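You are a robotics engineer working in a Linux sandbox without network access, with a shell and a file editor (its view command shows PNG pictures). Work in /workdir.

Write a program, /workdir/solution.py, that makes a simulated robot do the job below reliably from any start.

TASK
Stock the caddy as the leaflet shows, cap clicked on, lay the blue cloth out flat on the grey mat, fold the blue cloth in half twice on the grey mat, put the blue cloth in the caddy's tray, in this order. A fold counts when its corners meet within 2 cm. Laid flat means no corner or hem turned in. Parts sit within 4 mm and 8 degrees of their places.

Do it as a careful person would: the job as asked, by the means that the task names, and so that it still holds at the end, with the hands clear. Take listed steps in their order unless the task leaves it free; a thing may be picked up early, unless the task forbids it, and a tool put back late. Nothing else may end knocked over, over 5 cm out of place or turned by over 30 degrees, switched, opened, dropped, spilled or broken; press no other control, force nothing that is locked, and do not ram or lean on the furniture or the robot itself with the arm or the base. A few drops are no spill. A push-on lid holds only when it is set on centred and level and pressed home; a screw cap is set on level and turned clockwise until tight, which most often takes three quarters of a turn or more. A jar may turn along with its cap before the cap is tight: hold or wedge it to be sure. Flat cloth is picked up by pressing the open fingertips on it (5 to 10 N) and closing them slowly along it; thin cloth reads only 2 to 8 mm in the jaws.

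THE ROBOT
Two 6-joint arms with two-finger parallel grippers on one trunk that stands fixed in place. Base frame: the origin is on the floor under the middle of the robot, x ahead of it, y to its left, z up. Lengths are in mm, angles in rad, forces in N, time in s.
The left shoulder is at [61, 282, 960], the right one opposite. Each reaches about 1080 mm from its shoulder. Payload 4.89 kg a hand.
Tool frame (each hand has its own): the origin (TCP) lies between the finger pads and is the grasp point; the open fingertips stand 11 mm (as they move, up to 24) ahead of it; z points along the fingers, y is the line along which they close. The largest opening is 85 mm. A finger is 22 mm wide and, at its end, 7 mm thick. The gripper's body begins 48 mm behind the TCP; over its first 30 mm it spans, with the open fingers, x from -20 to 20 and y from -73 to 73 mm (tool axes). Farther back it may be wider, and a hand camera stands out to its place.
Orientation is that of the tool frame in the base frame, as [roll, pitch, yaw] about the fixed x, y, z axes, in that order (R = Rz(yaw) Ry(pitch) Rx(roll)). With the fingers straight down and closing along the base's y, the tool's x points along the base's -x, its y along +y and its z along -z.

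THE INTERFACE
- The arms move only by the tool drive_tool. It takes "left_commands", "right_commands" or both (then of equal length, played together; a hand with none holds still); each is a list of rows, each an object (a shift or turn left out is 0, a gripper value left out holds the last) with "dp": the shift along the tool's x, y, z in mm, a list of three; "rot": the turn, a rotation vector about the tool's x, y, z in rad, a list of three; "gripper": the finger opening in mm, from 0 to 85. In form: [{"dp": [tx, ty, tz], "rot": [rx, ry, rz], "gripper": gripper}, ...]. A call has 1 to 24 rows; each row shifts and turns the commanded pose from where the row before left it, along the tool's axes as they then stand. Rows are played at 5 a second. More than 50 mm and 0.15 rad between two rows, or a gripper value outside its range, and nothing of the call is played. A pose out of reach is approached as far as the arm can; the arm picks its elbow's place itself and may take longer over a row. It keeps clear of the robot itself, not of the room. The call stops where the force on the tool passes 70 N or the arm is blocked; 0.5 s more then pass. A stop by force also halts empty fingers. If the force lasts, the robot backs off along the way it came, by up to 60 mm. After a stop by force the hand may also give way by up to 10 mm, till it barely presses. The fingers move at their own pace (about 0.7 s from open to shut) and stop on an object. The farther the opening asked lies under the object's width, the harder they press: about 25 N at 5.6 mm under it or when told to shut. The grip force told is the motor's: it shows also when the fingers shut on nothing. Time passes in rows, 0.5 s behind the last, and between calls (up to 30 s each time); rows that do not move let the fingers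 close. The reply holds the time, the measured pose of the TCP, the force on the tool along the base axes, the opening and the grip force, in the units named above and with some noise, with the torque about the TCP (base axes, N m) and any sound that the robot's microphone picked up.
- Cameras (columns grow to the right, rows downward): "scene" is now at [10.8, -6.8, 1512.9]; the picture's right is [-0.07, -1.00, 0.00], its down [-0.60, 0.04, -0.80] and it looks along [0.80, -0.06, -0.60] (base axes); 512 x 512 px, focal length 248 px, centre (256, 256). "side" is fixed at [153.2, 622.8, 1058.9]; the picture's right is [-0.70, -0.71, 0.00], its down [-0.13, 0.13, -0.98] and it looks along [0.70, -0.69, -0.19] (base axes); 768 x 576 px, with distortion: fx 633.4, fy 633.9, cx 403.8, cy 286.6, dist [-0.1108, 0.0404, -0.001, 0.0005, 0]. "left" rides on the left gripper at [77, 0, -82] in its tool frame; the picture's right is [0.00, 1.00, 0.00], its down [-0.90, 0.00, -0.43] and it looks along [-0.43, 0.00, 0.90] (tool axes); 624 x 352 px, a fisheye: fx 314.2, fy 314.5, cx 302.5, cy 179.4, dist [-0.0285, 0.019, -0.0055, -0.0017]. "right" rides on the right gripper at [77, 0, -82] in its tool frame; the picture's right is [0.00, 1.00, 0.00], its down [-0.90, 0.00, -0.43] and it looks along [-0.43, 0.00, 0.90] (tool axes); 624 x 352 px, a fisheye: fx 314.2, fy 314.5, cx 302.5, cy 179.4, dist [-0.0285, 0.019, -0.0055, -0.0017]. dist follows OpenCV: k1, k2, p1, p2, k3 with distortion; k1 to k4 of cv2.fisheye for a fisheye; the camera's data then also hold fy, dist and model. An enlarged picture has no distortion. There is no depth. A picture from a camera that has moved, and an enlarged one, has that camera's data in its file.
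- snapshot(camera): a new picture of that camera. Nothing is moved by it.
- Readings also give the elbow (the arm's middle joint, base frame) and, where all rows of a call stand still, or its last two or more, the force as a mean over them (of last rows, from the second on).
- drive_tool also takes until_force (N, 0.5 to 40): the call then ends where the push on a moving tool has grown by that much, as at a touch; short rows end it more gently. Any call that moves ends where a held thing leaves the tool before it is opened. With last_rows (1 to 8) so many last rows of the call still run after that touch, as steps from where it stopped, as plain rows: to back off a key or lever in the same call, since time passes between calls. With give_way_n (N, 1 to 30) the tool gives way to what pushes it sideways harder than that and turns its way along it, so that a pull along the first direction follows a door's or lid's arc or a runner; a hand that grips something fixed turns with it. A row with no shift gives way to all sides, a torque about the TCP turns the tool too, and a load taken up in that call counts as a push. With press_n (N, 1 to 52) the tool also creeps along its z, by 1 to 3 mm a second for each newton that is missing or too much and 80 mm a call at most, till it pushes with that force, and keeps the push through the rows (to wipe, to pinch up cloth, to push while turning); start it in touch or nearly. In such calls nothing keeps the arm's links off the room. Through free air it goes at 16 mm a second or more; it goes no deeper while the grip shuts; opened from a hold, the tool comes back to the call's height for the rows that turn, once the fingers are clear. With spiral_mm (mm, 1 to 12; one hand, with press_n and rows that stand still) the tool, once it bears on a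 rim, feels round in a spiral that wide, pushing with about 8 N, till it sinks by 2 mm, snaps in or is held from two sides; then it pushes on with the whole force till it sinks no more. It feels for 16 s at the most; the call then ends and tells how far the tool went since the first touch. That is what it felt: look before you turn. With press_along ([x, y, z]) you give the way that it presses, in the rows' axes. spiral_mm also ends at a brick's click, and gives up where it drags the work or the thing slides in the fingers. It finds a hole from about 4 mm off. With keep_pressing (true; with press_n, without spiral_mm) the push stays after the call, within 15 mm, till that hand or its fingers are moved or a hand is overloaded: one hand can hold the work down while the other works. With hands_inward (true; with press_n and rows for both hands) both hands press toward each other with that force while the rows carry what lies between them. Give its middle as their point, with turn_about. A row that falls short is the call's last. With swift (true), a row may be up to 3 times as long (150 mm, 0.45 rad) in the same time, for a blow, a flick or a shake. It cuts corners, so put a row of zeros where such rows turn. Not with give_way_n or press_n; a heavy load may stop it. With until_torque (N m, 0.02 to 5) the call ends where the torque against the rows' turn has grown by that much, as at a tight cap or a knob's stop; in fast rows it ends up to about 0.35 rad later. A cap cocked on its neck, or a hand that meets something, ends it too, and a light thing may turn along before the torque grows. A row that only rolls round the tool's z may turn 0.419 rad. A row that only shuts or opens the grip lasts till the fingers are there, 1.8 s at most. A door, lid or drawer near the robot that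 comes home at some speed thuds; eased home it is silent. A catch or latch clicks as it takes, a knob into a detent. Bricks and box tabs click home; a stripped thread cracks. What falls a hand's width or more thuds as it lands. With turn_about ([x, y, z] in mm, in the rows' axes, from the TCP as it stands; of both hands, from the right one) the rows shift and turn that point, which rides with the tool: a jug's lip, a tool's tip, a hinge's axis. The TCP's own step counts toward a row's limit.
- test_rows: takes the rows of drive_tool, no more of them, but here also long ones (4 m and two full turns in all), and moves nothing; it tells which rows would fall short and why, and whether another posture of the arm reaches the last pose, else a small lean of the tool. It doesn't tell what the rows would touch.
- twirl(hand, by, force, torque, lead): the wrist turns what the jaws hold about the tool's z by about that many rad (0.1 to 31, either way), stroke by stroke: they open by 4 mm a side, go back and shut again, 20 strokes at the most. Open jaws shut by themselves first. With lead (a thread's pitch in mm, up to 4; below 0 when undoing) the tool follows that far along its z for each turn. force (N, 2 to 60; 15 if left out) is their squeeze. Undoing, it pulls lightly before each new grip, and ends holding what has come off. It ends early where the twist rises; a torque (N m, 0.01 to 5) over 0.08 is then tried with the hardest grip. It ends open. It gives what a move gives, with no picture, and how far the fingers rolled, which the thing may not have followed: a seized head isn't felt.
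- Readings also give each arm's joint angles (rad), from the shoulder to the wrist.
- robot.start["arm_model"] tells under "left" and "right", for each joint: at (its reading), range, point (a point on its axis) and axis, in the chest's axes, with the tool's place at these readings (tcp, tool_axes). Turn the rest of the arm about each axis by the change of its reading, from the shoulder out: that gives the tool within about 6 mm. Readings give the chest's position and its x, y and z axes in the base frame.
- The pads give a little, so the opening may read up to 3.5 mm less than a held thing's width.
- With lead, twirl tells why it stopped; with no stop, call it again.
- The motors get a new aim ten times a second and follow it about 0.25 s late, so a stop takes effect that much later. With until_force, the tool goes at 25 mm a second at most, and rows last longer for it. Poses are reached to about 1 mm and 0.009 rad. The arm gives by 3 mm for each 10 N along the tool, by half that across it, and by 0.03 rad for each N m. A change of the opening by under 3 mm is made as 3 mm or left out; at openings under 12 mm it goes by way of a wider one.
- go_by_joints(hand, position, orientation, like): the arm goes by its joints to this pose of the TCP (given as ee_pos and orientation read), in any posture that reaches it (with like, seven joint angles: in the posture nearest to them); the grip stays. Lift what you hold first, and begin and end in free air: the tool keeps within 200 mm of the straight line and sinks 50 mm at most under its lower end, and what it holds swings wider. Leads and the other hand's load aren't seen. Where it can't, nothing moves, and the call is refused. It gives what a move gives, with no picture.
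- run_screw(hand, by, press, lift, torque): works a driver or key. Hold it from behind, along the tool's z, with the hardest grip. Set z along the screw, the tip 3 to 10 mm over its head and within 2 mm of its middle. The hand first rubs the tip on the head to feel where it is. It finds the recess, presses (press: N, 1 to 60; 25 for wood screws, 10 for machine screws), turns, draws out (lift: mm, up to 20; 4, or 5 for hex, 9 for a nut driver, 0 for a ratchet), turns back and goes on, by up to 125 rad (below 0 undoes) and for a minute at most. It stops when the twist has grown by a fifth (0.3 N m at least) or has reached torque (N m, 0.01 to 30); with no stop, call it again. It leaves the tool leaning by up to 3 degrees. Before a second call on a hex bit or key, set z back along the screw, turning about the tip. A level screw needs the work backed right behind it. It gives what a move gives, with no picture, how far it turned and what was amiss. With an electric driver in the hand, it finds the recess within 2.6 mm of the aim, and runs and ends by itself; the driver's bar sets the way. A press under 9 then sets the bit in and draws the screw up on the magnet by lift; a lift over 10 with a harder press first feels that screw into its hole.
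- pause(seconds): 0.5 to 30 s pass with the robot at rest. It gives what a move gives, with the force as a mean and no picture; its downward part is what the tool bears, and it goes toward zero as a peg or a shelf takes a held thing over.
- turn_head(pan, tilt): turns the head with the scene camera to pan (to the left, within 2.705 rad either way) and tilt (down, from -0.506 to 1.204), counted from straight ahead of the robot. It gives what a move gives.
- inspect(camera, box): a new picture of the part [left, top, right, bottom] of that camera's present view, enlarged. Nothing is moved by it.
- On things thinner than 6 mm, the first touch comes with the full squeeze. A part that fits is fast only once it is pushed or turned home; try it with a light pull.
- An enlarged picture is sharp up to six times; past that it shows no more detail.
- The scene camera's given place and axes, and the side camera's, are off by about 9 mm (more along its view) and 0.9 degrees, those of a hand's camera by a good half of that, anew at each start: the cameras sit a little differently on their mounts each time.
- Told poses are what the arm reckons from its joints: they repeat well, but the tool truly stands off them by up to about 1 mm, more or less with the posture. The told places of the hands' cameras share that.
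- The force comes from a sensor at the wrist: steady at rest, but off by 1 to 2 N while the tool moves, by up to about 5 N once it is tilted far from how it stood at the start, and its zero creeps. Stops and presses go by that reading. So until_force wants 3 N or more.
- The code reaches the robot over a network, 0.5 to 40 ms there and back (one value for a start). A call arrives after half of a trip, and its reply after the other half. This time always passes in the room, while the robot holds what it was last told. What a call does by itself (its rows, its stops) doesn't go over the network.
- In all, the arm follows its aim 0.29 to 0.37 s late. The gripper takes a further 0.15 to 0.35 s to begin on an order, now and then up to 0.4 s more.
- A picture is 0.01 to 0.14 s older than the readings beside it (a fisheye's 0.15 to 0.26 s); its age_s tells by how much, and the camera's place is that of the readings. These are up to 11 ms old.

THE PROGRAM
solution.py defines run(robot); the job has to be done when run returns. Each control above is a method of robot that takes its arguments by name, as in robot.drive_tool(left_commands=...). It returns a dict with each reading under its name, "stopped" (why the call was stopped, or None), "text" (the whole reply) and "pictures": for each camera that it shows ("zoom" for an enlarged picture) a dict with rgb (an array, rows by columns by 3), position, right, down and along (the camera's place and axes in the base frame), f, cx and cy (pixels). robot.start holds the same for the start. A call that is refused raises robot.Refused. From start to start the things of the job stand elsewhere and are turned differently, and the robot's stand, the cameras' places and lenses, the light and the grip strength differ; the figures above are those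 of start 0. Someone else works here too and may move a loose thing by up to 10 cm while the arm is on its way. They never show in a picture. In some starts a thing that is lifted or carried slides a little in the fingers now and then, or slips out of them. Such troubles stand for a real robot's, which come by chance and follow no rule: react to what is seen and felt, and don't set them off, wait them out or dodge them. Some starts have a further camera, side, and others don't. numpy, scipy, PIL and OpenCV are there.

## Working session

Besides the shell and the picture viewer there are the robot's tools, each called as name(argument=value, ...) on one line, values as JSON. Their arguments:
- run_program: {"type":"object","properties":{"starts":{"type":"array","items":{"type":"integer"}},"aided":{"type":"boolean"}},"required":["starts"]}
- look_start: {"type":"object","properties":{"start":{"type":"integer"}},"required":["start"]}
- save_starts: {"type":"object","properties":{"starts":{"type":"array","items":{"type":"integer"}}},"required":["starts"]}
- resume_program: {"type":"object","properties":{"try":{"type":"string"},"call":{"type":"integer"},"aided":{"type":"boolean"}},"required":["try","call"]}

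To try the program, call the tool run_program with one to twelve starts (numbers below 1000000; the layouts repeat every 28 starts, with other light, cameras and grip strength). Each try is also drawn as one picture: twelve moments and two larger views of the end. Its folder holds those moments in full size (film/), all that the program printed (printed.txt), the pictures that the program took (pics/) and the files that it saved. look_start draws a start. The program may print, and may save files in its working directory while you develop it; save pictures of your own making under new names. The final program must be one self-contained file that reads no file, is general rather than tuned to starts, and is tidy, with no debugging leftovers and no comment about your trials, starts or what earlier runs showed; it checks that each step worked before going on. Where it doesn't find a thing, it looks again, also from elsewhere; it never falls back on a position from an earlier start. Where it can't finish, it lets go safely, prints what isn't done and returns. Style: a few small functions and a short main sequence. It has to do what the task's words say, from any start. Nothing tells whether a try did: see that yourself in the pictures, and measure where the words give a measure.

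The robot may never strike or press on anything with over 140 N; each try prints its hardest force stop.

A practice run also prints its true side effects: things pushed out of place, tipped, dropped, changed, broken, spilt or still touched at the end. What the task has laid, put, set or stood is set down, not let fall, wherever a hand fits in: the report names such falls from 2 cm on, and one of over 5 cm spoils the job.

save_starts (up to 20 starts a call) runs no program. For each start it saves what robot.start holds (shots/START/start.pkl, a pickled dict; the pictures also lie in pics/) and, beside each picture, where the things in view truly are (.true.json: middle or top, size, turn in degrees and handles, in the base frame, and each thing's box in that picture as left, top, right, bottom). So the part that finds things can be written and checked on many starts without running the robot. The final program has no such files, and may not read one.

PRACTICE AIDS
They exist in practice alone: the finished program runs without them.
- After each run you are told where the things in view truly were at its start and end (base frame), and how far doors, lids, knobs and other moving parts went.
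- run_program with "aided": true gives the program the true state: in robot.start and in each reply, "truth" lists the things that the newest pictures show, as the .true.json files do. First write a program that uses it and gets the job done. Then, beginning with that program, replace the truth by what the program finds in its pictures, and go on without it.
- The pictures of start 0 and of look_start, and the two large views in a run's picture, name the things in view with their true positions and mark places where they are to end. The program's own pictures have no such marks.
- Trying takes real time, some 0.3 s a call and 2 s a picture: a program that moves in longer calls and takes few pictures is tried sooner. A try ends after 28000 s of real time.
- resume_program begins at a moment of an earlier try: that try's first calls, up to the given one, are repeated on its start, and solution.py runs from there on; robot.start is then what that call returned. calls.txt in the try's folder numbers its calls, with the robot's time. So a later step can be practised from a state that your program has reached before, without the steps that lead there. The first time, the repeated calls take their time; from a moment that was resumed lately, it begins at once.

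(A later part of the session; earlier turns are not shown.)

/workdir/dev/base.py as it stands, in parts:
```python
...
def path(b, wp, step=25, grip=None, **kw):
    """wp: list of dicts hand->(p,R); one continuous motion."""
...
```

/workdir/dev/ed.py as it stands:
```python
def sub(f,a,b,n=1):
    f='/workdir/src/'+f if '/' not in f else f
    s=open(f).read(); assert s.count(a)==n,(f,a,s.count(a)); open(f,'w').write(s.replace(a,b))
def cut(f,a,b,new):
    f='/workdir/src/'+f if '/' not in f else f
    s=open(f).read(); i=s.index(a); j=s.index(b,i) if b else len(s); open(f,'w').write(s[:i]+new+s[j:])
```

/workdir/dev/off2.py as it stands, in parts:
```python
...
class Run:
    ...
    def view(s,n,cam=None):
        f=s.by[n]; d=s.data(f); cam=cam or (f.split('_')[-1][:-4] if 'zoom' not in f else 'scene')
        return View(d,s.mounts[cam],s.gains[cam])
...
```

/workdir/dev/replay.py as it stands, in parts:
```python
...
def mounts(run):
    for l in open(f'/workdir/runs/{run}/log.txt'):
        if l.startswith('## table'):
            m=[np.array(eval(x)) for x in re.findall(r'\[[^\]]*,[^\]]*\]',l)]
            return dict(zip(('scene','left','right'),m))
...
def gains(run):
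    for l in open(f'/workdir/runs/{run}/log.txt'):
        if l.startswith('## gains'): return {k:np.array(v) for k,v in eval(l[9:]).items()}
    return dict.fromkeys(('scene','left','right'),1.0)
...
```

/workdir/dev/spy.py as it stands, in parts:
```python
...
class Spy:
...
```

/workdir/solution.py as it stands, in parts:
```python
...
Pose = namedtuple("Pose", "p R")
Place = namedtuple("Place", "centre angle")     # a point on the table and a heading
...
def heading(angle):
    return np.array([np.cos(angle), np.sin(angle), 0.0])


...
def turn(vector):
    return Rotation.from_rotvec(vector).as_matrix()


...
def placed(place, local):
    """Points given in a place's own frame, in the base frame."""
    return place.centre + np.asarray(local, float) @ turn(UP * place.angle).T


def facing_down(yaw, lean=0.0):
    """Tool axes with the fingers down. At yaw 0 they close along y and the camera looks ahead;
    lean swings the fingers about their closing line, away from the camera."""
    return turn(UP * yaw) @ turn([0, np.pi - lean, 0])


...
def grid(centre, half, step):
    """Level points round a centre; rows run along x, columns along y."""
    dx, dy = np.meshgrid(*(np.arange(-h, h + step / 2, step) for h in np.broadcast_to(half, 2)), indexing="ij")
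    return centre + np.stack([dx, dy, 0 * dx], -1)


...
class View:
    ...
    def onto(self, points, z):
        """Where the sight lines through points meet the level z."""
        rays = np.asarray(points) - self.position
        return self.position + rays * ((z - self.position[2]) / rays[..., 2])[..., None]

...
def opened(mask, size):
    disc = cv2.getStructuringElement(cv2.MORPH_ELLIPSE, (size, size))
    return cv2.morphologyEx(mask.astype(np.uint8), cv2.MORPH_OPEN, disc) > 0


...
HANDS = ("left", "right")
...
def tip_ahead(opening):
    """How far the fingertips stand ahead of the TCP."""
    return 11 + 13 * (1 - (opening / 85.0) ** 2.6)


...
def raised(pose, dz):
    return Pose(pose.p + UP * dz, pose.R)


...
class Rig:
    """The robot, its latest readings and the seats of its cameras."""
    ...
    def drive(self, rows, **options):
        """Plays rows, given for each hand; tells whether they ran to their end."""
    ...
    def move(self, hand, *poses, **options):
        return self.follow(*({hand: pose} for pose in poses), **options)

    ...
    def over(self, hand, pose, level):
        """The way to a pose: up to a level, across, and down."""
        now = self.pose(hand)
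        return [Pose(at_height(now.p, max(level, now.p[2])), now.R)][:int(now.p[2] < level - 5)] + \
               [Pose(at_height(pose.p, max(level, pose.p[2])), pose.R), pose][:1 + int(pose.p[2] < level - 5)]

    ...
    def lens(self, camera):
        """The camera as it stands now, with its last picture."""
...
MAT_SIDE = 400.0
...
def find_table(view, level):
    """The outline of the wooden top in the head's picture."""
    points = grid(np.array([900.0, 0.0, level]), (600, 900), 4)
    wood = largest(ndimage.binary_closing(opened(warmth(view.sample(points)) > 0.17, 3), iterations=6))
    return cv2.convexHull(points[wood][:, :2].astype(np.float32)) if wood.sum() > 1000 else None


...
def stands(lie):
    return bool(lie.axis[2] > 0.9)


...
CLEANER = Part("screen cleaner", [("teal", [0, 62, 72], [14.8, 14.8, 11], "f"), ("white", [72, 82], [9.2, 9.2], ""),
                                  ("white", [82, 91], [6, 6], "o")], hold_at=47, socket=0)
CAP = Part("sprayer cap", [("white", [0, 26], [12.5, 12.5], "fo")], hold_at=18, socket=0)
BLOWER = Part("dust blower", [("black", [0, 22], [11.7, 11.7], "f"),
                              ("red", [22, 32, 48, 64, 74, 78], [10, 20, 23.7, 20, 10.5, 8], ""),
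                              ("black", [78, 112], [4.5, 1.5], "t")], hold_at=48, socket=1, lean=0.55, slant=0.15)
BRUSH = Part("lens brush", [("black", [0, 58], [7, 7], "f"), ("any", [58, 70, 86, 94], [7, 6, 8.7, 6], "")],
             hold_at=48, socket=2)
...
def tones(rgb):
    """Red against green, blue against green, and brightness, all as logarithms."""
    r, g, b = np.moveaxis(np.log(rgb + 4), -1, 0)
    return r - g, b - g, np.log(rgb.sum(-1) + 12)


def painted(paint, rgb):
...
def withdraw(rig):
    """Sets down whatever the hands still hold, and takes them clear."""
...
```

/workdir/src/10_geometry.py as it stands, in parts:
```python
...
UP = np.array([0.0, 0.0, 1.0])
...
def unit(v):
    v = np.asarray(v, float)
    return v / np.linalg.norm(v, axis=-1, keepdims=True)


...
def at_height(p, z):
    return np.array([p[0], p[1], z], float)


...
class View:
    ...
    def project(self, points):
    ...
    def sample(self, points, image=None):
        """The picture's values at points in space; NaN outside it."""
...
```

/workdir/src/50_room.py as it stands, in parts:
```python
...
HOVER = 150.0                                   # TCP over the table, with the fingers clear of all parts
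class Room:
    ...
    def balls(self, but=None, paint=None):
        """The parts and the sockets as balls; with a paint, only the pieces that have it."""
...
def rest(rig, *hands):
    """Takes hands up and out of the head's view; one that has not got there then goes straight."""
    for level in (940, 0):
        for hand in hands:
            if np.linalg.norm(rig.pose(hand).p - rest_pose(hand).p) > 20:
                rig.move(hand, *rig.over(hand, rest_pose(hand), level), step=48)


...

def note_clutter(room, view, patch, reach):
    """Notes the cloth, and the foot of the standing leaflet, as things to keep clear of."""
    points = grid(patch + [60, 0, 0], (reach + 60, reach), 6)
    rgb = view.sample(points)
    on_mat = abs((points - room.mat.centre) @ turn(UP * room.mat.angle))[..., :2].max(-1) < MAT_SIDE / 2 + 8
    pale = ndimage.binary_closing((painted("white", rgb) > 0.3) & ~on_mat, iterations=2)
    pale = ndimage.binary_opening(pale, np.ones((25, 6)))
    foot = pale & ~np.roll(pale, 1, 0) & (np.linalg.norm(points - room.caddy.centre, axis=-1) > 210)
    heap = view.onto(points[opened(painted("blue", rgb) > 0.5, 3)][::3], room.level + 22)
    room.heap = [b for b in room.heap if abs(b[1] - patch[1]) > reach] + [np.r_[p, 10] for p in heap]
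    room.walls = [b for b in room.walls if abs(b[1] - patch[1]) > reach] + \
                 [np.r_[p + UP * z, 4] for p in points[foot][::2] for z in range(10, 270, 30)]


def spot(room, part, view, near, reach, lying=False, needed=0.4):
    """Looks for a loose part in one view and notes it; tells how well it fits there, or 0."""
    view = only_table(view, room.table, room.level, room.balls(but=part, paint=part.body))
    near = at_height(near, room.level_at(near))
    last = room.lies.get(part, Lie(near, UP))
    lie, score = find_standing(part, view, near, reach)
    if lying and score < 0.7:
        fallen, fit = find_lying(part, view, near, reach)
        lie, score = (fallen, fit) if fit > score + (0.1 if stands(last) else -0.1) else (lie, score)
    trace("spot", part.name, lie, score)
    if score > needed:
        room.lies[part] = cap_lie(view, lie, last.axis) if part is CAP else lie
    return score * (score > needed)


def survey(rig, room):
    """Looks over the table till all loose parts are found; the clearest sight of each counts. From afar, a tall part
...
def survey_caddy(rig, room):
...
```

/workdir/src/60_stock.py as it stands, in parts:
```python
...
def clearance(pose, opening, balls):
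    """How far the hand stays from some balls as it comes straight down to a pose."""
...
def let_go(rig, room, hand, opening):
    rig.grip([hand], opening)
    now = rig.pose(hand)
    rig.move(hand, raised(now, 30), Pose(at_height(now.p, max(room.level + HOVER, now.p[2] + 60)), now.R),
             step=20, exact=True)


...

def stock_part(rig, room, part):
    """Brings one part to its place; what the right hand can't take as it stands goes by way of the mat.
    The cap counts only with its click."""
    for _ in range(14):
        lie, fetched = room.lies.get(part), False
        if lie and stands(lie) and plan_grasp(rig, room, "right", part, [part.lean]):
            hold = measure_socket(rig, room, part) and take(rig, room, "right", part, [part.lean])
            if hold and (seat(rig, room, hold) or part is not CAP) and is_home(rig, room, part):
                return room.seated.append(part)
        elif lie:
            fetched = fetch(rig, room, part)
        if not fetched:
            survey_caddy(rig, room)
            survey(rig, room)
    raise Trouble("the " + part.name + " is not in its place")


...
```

View /tmp/a.png

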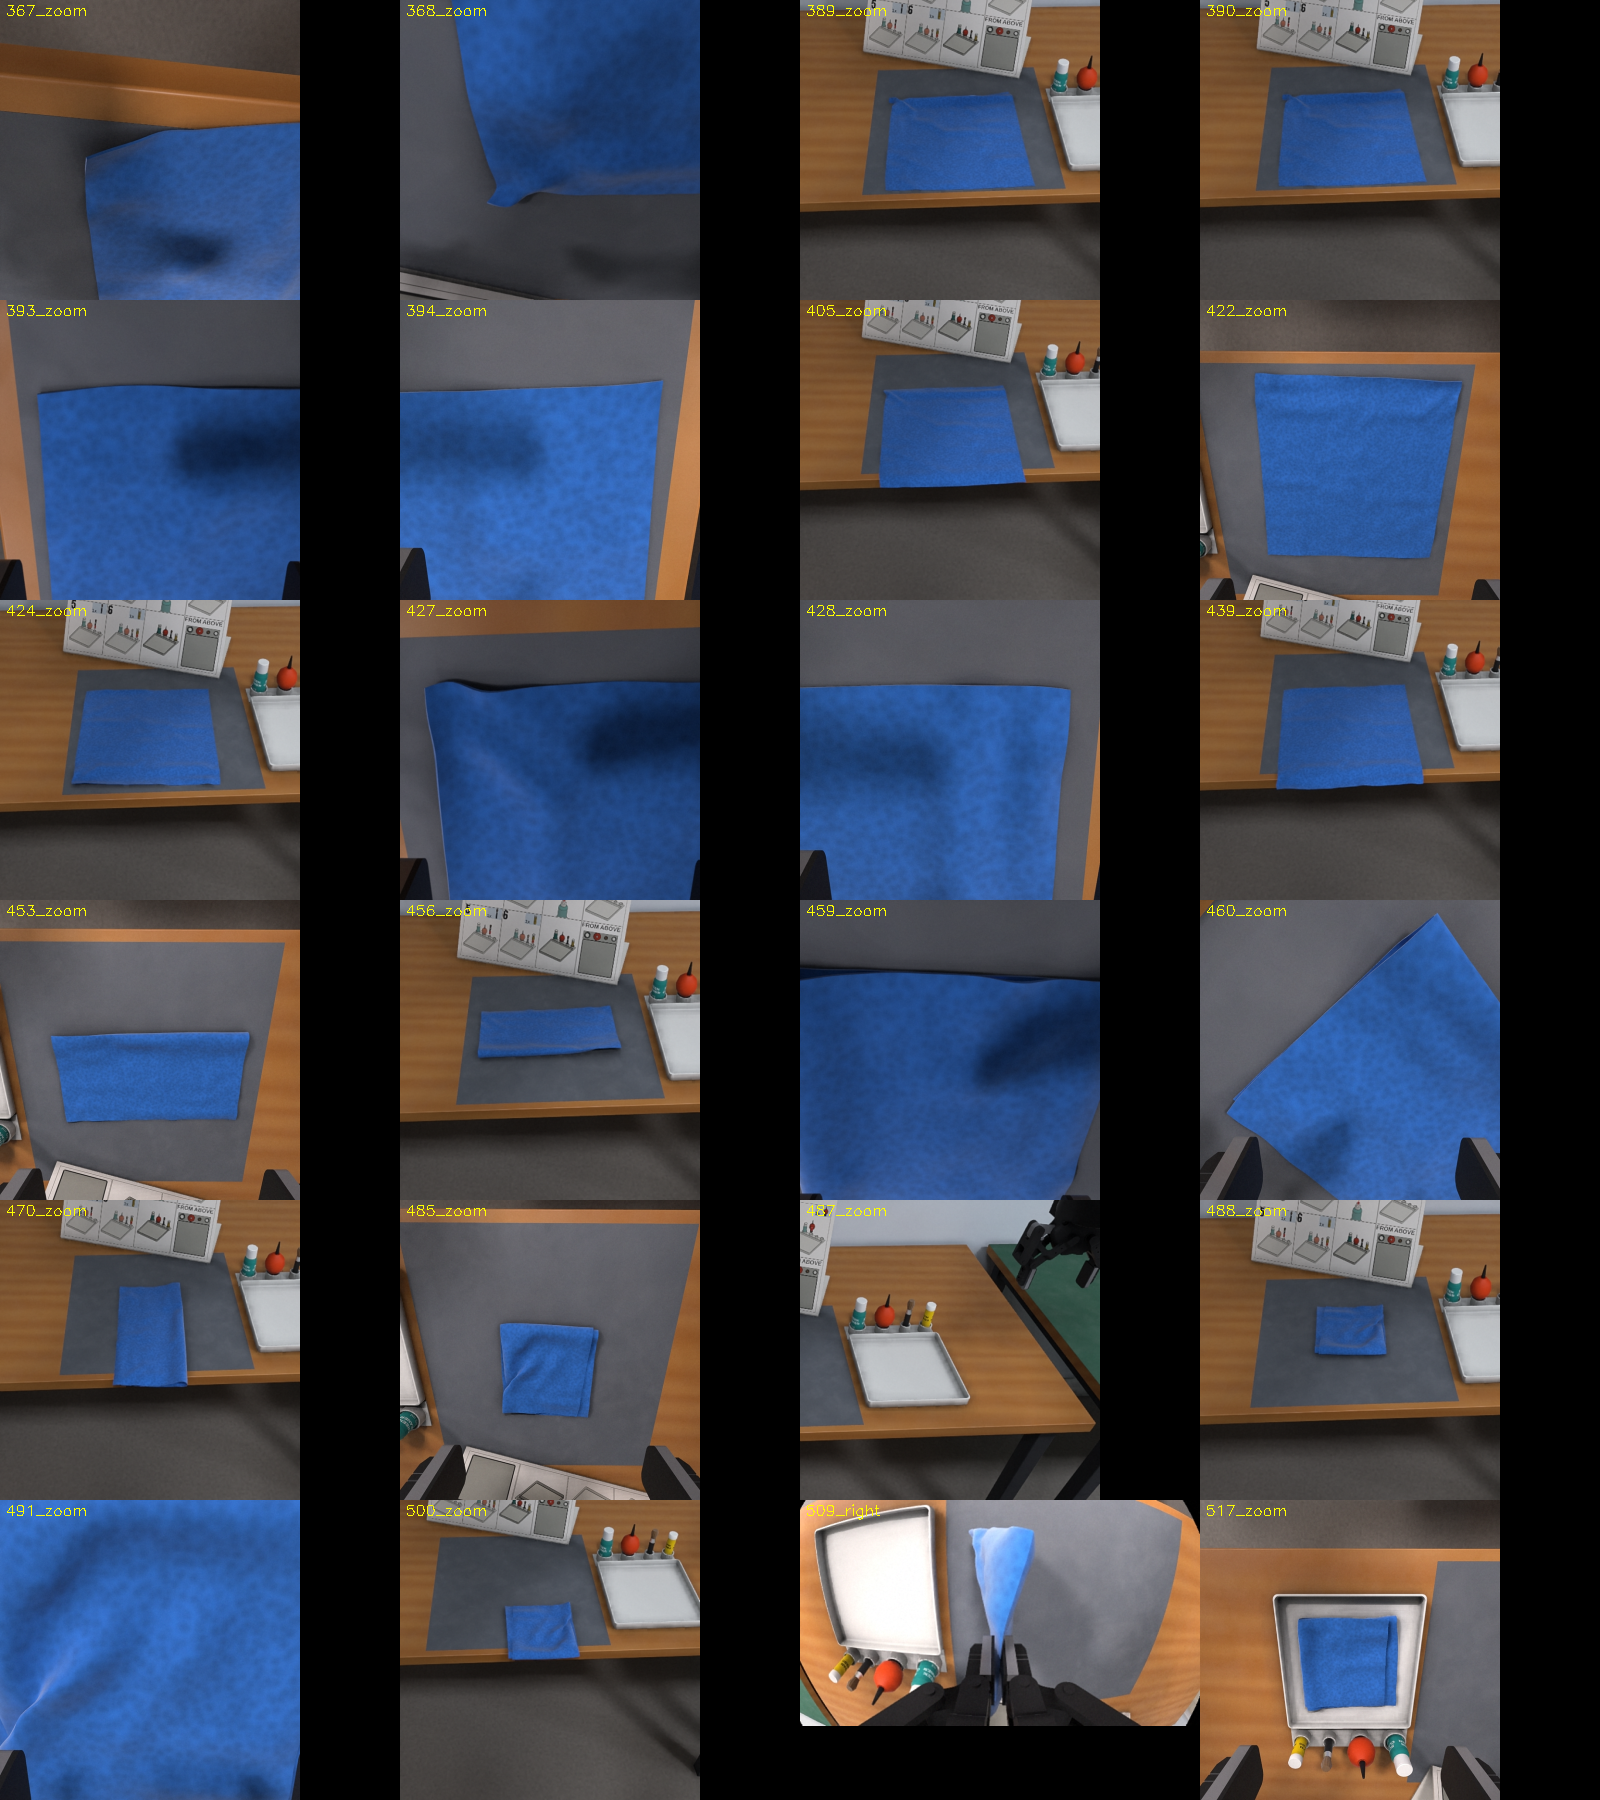

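```bash
cd /workdir && python3 - <<'E'
import cv2
im=cv2.imread('runs/105_start5027/pics/005_scene.png'); print(im.shape)
cv2.imwrite('/tmp/a.png',cv2.resize(im[60:316,128:384],None,fx=4,fy=4,interpolation=cv2.INTER_CUBIC))
E
ls shots/200 shots/200/pics; ls dev
```

```text
(512, 512, 3)
shots/200:
pics
start.pkl

shots/200/pics:
000_left.json
000_left.png
000_left.true.json
000_right.json
000_right.png
000_right.true.json
000_scene.json
000_scene.png
000_scene.true.json
000_side.json
000_side.png
000_side.true.json
arms.py
at.py
base.py
bench.py
brief.sh
build.sh
casts.py
cl.py
ed.py
edge.py
f1.py
f1b.py
final.sh
fold2.py
folds.py
gaps.py
hv.py
last.py
lips.py
mont.py
mounts010.pkl
off.py
off2.py
old028
old036
old037
old040
old048
old055
old063
old071
old075
old092
old103
over.py
pics.py
replay.py
res.py
res2.py
slides.py
sol103.py
spy.py
st.py
states.py
sum.py
tc.py
unr.py
```

View /tmp/a.png

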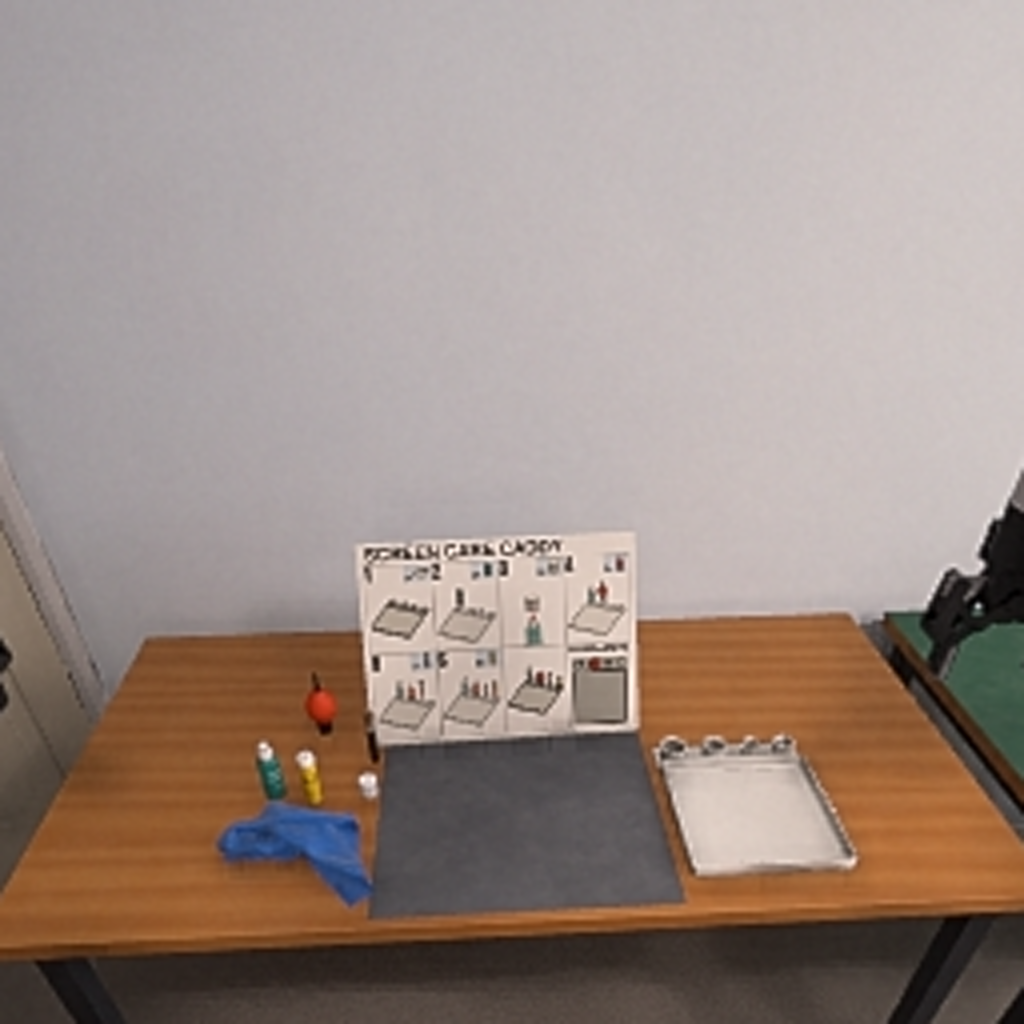

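```bash
cd /workdir && grep -n "class View" -A62 src/10_geometry.py && cat > /tmp/g.py <<'E'
import sys; sys.path.insert(0,'/workdir/dev')
from off2 import *
R=Run('105_start5027'); v=R.view(5,'scene')
def px(x,y): return np.array([128+(x+.5)/4-.5,60+(y+.5)/4-.5])
from scipy.optimize import least_squares
def on(z,uv,x0=(950,0)):
    return at_height(np.r_[least_squares(lambda p:v.project(np.r_[p,z])-uv,x0).x,0],z)
a=on(740,px(375,746)); b=on(740,px(640,731)); print(a,b)
n=np.cross(UP,unit(b-a))
for f,uv in ((a,px(354,541)),(b,px(636,531))):
    r=least_squares(lambda p:v.project(f+p[0]*n+p[1]*UP)-uv,(50,250)); print(r.x,r.fun)
for k in (233,):
    v=R.view(k); print(v.sample(np.array([[900.,0,740],[800,0,740],[975,0,740],[990,0,740],[1040,0,740],[1040,-200,740],[900,300,740]])))
E
python3 /tmp/g.py; cat dev/base.py | head -60
```

```text
60:class View:
61-    """A picture and its camera, corrected by `mount` (shift and turn in the camera's own axes) and colour gains.
62-    `fingers` are balls for the robot's own fingers in the picture."""
63-
64-    def __init__(self, data, mount, gains, fingers=()):
65-        self.data, self.fingers = data, fingers
66-        raw = np.asarray(data["rgb"], np.float32)
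67-        unclipped = np.clip((240 - raw.min(-1, keepdims=True)) / 50, 0, 1)
68-        self.rgb = raw * np.float32(gains) ** unclipped
69-        self.told = Rotation.from_matrix(np.column_stack([data[k] for k in ("right", "down", "along")])).as_matrix()
70-        self.seat(mount)
71-
72-    def seat(self, mount):
73-        self.position = np.asarray(self.data["position"], float) + self.told @ mount[:3]
74-        self.axes = self.told @ turn(mount[3:])
75-
76-    def project(self, points):
77-        d = self.data
78-        x, y, z = np.moveaxis((np.asarray(points) - self.position) @ self.axes, -1, 0)
79-        if d.get("model") == "fisheye":
80-            r = np.hypot(x, y) + 1e-9
81-            a = np.minimum(np.arctan2(r, z), 1.6)
82-            scale = a * np.polyval([*d["dist"][::-1], 1.0], a * a) / r
83-        else:
84-            scale = 1 / np.maximum(z, 1e-3)
85-        return np.stack([d["cx"] + d["f"] * scale * x, d["cy"] + d.get("fy", d["f"]) * scale * y], -1) - 0.5
86-
87-    def sample(self, points, image=None):
88-        """The picture's values at points in space; NaN outside it."""
89-        image = self.rgb if image is None else image
90-        uv = np.clip(self.project(points), -9, 9999).astype(np.float32)
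91-        count = uv.size // 2
92-        flat = np.resize(uv.reshape(-1, 2), (-(-count // 1024), 1024, 2))
93-        values = cv2.remap(image, flat, None, cv2.INTER_LINEAR, borderValue=(np.nan,) * 4)
94-        return values.reshape(-1, *image.shape[2:])[:count].reshape(uv.shape[:-1] + image.shape[2:])
95-
96-    def onto(self, points, z):
97-        """Where the sight lines through points meet the level z."""
98-        rays = np.asarray(points) - self.position
99-        return self.position + rays * ((z - self.position[2]) / rays[..., 2])[..., None]
100-
101-    def pixel_size(self, points):
102-        return np.linalg.norm(np.asarray(points) - self.position, axis=-1) / self.data["f"]
103-
104-
105-def largest(mask):
106-    count, labels, stats, _ = cv2.connectedComponentsWithStats(mask.astype(np.uint8), connectivity=4)
107-    return labels == 1 + np.argmax(stats[1:, cv2.CC_STAT_AREA]) if count > 1 else np.zeros_like(mask, bool)
108-
109-
110-def opened(mask, size):
111-    disc = cv2.getStructuringElement(cv2.MORPH_ELLIPSE, (size, size))
112-    return cv2.morphologyEx(mask.astype(np.uint8), cv2.MORPH_OPEN, disc) > 0
[968.87 165.86 740.  ] [ 979.58 -253.78  740.  ]
[110.97 286.6 ] [0. 0.]
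[159.19 261.89] [0. 0.]
[[ 68.04  71.    77.3 ]
 [ 72.23  74.55  80.07]
 [ 78.11  75.49  76.53]
 [110.36 103.42 100.05]
 [162.12 158.98 154.41]
 [134.2  132.   125.42]
 [   nan    nan    nan]]
import numpy as np, cv2, pickle, time
from scipy.spatial.transform import Rotation as Rot

def down(yaw=0.0, lean=0.0):
    """Tool pointing down; yaw 0 closes along y; lean tips the fingers forward (about the closing axis)."""
    R0 = np.array([[-1., 0, 0], [0, 1, 0], [0, 0, -1]])
    return Rot.from_euler('z', yaw).as_matrix() @ R0 @ Rot.from_euler('y', lean).as_matrix()

class Bot:
    def __init__(s, robot):
        s.r = robot; s.last = robot.start; s.n = 0
        s.cmd = {h: s.pose(h) for h in ('left', 'right')}
    def pose(s, h):
        return np.array(s.last[h + '_ee_pos'], float), Rot.from_euler('xyz', s.last[h + '_orientation']).as_matrix()
    def rows(s, h, p, R, n):
        p0, R0 = s.pose(h)
        rv = Rot.from_matrix(R0.T @ R).as_rotvec() / n
        out = []; Rk = R0
        for k in range(n):
            out.append({'dp': (Rk.T @ (p - p0) / n).tolist(), 'rot': rv.tolist()})
            Rk = Rk @ Rot.from_rotvec(rv).as_matrix()
        return out
    def move(s, step=45, grip=None, **kw):
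        tg = {h: kw.pop(h) for h in ('left', 'right') if h in kw}
        n = 1
        for h, (p, R) in tg.items():
            p0, R0 = s.pose(h)
            n = max(n, int(np.ceil(np.linalg.norm(np.array(p) - p0) / step)), int(np.ceil(Rot.from_matrix(R0.T @ R).magnitude() / 0.14)))
        rows = {h + '_commands': s.rows(h, np.array(p, float), R, n) for h, (p, R) in tg.items()}
        if grip is not None:
            for v in rows.values(): v[0]['gripper'] = grip
        for i in range(0, n, 24):
            s.last = s.r.drive_tool(**{k: v[i:i + 24] for k, v in rows.items()}, **kw)
            if s.last['stopped']: print('stopped', s.last['stopped']); break
        return s.last

def project(p, P):
    v = np.asarray(P, float) - p['position']
    x, y, z = v @ p['right'], v @ p['down'], v @ p['along']
    if p.get('model') == 'fisheye':
        r = np.hypot(x, y) + 1e-9; th = np.arctan2(r, z); k = p['dist']
        d = th * (1 + k[0] * th**2 + k[1] * th**4 + k[2] * th**6 + k[3] * th**8) / r
        return np.stack([p['cx'] + p['f'] * d * x, p['cy'] + p['fy'] * d * y], -1)
    return np.stack([p['cx'] + p['f'] * x / z, p['cy'] + p['f'] * y / z], -1)

def zoom(b, cam, P, rad):
    if cam == 'scene' or cam == 'side':
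        p = b.cams.get(cam) if hasattr(b, 'cams') else None
        if p is None:
            if not hasattr(b, 'cams'): b.cams = {}
            p = b.cams[cam] = b.r.snapshot(camera=cam)['pictures'][cam]
    else:
        p = b.r.snapshot(camera=cam)['pictures'][cam]
    c = project(p, P); r = rad * p['f'] / np.linalg.norm(np.array(P) - p['position'])
    H, W = p['rgb'].shape[:2]
    box = [int(max(0, c[0] - r)), int(max(0, c[1] - r)), int(min(W, c[0] + r)), int(min(H, c[1] + r))]
    r = b.r.inspect(camera=cam, box=box)
    cloth(r)
    return r['pictures']['zoom']
```

```bash
cd /workdir && cat dev/ed.py dev/build.sh dev/final.sh && sed -n 1,58p src/10_geometry.py && python3 - <<'E'
import glob
c=[l.split() for l in open('/workdir/runs/105_start5027/calls.txt') if l[0].isdigit()]
s=[l for l in c if l[-1] in('snapshot','inspect')]
p=sorted(glob.glob('/workdir/runs/105_start5027/pics/*.png'))[4:]
print(len(s),len(p))
for a,b in list(zip(s,p))[64:78]: print(a,b[-14:])
E
```

```text
def sub(f,a,b,n=1):
    f='/workdir/src/'+f if '/' not in f else f
    s=open(f).read(); assert s.count(a)==n,(f,a,s.count(a)); open(f,'w').write(s.replace(a,b))
def cut(f,a,b,new):
    f='/workdir/src/'+f if '/' not in f else f
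    s=open(f).read(); i=s.index(a); j=s.index(b,i) if b else len(s); open(f,'w').write(s[:i]+new+s[j:])
#!/bin/bash
# usage: build.sh main.py
cd /workdir; : > solution.py
for f in src/*.py dev/spy.py "$@"; do cat $f >> solution.py; printf "\n\n" >> solution.py; done
python3 -c "import ast;ast.parse(open('solution.py').read())"; wc -l solution.py
#!/bin/bash
cd /workdir
python3 - <<'PY'
import glob,re,ast
parts=[]
for f in sorted(glob.glob('src/*.py')):
    s=open(f).read()
    s=''.join(l for l in s.splitlines(True) if not l.lstrip().startswith('trace('))
    parts.append(s.strip('\n'))
s='\n\n\n'.join(parts).replace('Spy(robot)','robot')+'\n'
assert 'trace' not in s and 'Spy' not in s
t=ast.parse(s)
open('solution.py','w').write(s)
# unused names
import collections
names=collections.Counter(n.id for n in ast.walk(t) if isinstance(n,ast.Name) and isinstance(n.ctx,ast.Load))
attrs=collections.Counter(n.attr for n in ast.walk(t) if isinstance(n,ast.Attribute) and isinstance(n.ctx,ast.Load))
for n in ast.walk(t):
    if isinstance(n,(ast.FunctionDef,ast.ClassDef)) and not names[n.name] and not attrs[n.name] and n.name not in('run','__init__'): print('unused def',n.name)
    if isinstance(n,ast.FunctionDef):
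        st={m.id for m in ast.walk(n) if isinstance(m,ast.Name) and isinstance(m.ctx,ast.Store)}|{a.arg for a in n.args.args}
        ld={m.id for m in ast.walk(n) if isinstance(m,ast.Name) and isinstance(m.ctx,ast.Load)}
        if st-ld-{'_','self'}: print('unused in',n.name,st-ld-{'_','self'})
for n in t.body:
    if isinstance(n,ast.Assign):
        for m in ast.walk(n.targets[0]):
            if isinstance(m,ast.Name) and not names[m.id]: print('unused const',m.id)
print(len(s.splitlines()),'lines; longest',max(map(len,s.splitlines())))
PY
python3 -c "import solution" && rm -rf __pycache__
# ---------------------------------------------------------------- geometry

UP = np.array([0.0, 0.0, 1.0])
Pose = namedtuple("Pose", "p R")
Place = namedtuple("Place", "centre angle")     # a point on the table and a heading


def unit(v):
    v = np.asarray(v, float)
    return v / np.linalg.norm(v, axis=-1, keepdims=True)


def heading(angle):
    return np.array([np.cos(angle), np.sin(angle), 0.0])


RING = np.array([heading(angle) for angle in np.linspace(0, 2 * np.pi, 20, endpoint=False)])


def angle_of(v):
    return float(np.arctan2(v[1], v[0]))


def wrap(angle, period=2 * np.pi):
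    return (angle + period / 2) % period - period / 2


def turn(vector):
    return Rotation.from_rotvec(vector).as_matrix()


def at_height(p, z):
    return np.array([p[0], p[1], z], float)


def placed(place, local):
    """Points given in a place's own frame, in the base frame."""
    return place.centre + np.asarray(local, float) @ turn(UP * place.angle).T


def facing_down(yaw, lean=0.0):
    """Tool axes with the fingers down. At yaw 0 they close along y and the camera looks ahead;
    lean swings the fingers about their closing line, away from the camera."""
    return turn(UP * yaw) @ turn([0, np.pi - lean, 0])


def tipped(R, angle, toward):
    """Tool axes R with the fingers swung toward a level direction."""
    return turn(angle * np.cross(toward, UP)) @ R


def grid(centre, half, step):
    """Level points round a centre; rows run along x, columns along y."""
    dx, dy = np.meshgrid(*(np.arange(-h, h + step / 2, step) for h in np.broadcast_to(half, 2)), indexing="ij")
    return centre + np.stack([dx, dy, 0 * dx], -1)


# ---------------------------------------------------------------- pictures
137 137
['260', '488.6', 's', 'inspect'] s/303_zoom.png
['268', '505.5', 's', 'snapshot'] /312_right.png
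['271', '510.1', 's', 'snapshot'] /315_right.png
['272', '510.1', 's', 'snapshot'] /316_right.png
['281', '527.3', 's', 'inspect'] s/326_zoom.png
['282', '527.4', 's', 'inspect'] s/327_zoom.png
['283', '527.7', 's', 'inspect'] s/328_zoom.png
['286', '534.5', 's', 'snapshot'] s/331_left.png
['287', '534.6', 's', 'inspect'] s/332_zoom.png
['289', '536.4', 's', 'snapshot'] s/334_left.png
['290', '536.5', 's', 'inspect'] s/335_zoom.png
['297', '546.7', 's', 'inspect'] s/342_zoom.png
['298', '547.2', 's', 'inspect'] s/343_zoom.png
['301', '554.6', 's', 'snapshot'] s/347_left.png
```

```bash
cd /workdir && python3 - <<'E'
import sys; sys.path.insert(0,'dev')
from ed import *
cut('50_room.py','def note_clutter','def spot','''def note_clutter(room, view, patch, reach):
    """Notes the cloth, and the leaflet that leans back from its foot, as things to keep clear of."""
    points = grid(patch + [60, 0, 0], (reach + 60, reach), 6)
    rgb = view.sample(points)
    on_mat = abs((points - room.mat.centre) @ turn(UP * room.mat.angle))[..., :2].max(-1) < MAT_SIDE / 2 + 8
    light = tones(rgb)[2]
    grey = on_mat & (light < np.nanmedian(np.r_[light[on_mat], 0]) + 0.35)
    pale = ndimage.binary_closing((painted("white", rgb) > 0.3) & ~grey, iterations=2)
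    pale = ndimage.binary_opening(pale, np.ones((25, 6)))
    foot = pale & ~np.roll(pale, 1, 0) & (np.linalg.norm(points - room.caddy.centre, axis=-1) > 210)
    heap = view.onto(points[opened(painted("blue", rgb) > 0.5, 3)][::3], room.level + 22)
    room.heap = [b for b in room.heap if abs(b[1] - patch[1]) > reach] + [np.r_[p, 10] for p in heap]
    room.walls = [b for b in room.walls if abs(b[1] - patch[1]) > reach] + \\
                 [np.r_[p + z * np.array([0.35, 0, 1]), 4] for p in points[foot][::2] for z in range(10, 280, 20)]


''')
sub('60_stock.py','''def stock_part(''','''def rake(rig, room, part):
    """Draws a fallen part out from the leaflet's foot: the shut fingertips come down behind it, on the table
    or on the leaflet's slope, and slide toward the robot."""
    lie, ahead, R = room.lies[part], heading(room.mat.angle), facing_down(room.mat.angle, 0.45)
    middle = at_height(lie.foot + lie.axis * part.height / 2, room.level)
    behind = Pose(middle + (part.width + 10) * ahead - tip_ahead(0) * R[:, 2], R)
    free = min(clearance(Pose(behind.p - back * ahead, R), 0, room.balls(but=part)) for back in (0, 50, 100))
    if stands(lie) or free < 3 or all(np.linalg.norm(ball[:3] - middle) > 70 for ball in room.walls):
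        return
    hand = "left" if middle[1] > 0 else "right"
    rest(rig, *HANDS)
    if rig.move(hand, *rig.over(hand, raised(behind, HOVER), room.level + HOVER), grip=0):
        rig.move(hand, behind, step=5, until_force=3)
        rows = [{"dp": (-step * ahead @ R).tolist()} for step in [1.5] * 24 + [8] * 8]
        rig.drive({hand: rows}, press_n=3, press_along=(-UP @ R).tolist())
    let_go(rig, room, hand, 0)


def stock_part(''')
sub('60_stock.py','''        if not fetched:
            survey_caddy''','''        if not fetched:
            if part in room.lies:
                rake(rig, room, part)
            survey_caddy''')
E
cat > dev/res3.py <<'E'
"""python3 dev/res3.py main.py RUN -> builds solution.py with restore() from the run's own pictures"""
import sys,subprocess
from off2 import *
R=Run(sys.argv[2])
code=f'''
def restore(robot):
    spy = Spy(robot)
    spy.start = dict(robot.start); spy.start["pictures"] = {{c: robot.snapshot(camera=c)["pictures"][c] for c in ("scene", "left", "right")}}
    rig = Rig(spy)
    rig.mounts = {{k: np.array(v) for k, v in { {k:v.tolist() for k,v in R.mounts.items()} }.items()}}
    rig.gains = {{k: np.array(v) for k, v in { {k:np.array(v).tolist() for k,v in R.gains.items()} }.items()}}
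    room = Room(Place(np.array([825., -50, 740]), 0.), find_table(rig.lens("scene"), 740.), None)
    room.edge = Place(placed(room.mat, (-215, 0, 0)), room.mat.angle)
    room.caddy = Place(np.array([775., -372, 740]), 0.)
    return rig, room
'''
open('/tmp/_res.py','w').write(code+open(sys.argv[1]).read())
subprocess.run(['bash','/workdir/dev/build.sh','/tmp/_res.py'])
E
cat > /tmp/m1.py <<'E'
def run(robot):
    rig, room = restore(robot)
    room.seated = [CLEANER, CAP, BLOWER]
    survey_caddy(rig, room)
    survey(rig, room)
    print("walls", [b[:2].round().tolist() for b in room.walls if b[2] < 755])
    stock_part(rig, room, BRUSH)
    withdraw(rig)
E
python3 dev/res3.py /tmp/m1.py 105_start5027
```

```text
1964 solution.py
```

resume_program(try="105_start5027", call=280, aided=true)

```text
start 5027: the program ran to its end; ended at 752 s after 120 calls; force stops 0; side effects: none; picture: runs/106_start5027/film.png
truly, at the start (base frame, mm): screen cleaner middle [866.0, 301.0, 786.0], turned -108.0 degrees; dust blower middle [1015.0, 248.0, 796.0], turned -104.0 degrees; lens brush middle [935.0, 163.0, 787.0], turned -90.0 degrees; swab tube middle [852.0, 244.0, 781.0], turned -81.0 degrees; sprayer cap middle [862.0, 166.0, 753.0], turned -72.0 degrees; blue cloth middle [756.0, 256.0, 757.0], its own corners [[801.0, 354.0, 741.0], [755.0, 279.0, 741.0], [644.0, 172.0, 741.0], [820.0, 243.0, 741.0]], 21% lying open; grey mat top [825.0, -50.0, 740.0], turned -90.0 degrees; caddy's tray top [775.0, -372.0, 744.0], turned -90.0 degrees; screen care caddy middle [800.0, -372.0, 753.0], turned -90.0 degrees
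truly, at the end (base frame, mm): screen cleaner middle [907.0, -291.0, 790.0], turned -108.0 degrees; dust blower middle [910.0, -353.0, 800.0], turned -139.0 degrees; lens brush middle [907.0, -409.0, 791.0], turned -168.0 degrees; swab tube middle [787.0, -31.0, 781.0], turned -82.0 degrees; sprayer cap middle [907.0, -291.0, 829.0], turned -74.0 degrees; blue cloth middle [756.0, 256.0, 757.0], its own corners [[801.0, 354.0, 741.0], [755.0, 279.0, 741.0], [644.0, 172.0, 741.0], [820.0, 243.0, 741.0]], 21% lying open; grey mat top [825.0, -50.0, 740.0], turned -90.0 degrees; caddy's tray top [775.0, -372.0, 744.0], turned -90.0 degrees; screen care caddy middle [800.0, -372.0, 753.0], turned -90.0 degrees
walls [[982.0, 92.0], [982.0, 104.0], [982.0, 116.0], [982.0, 128.0], [982.0, 140.0], [982.0, 152.0], [982.0, 164.0], [1012.0, 176.0], [1102.0, 188.0]]
```

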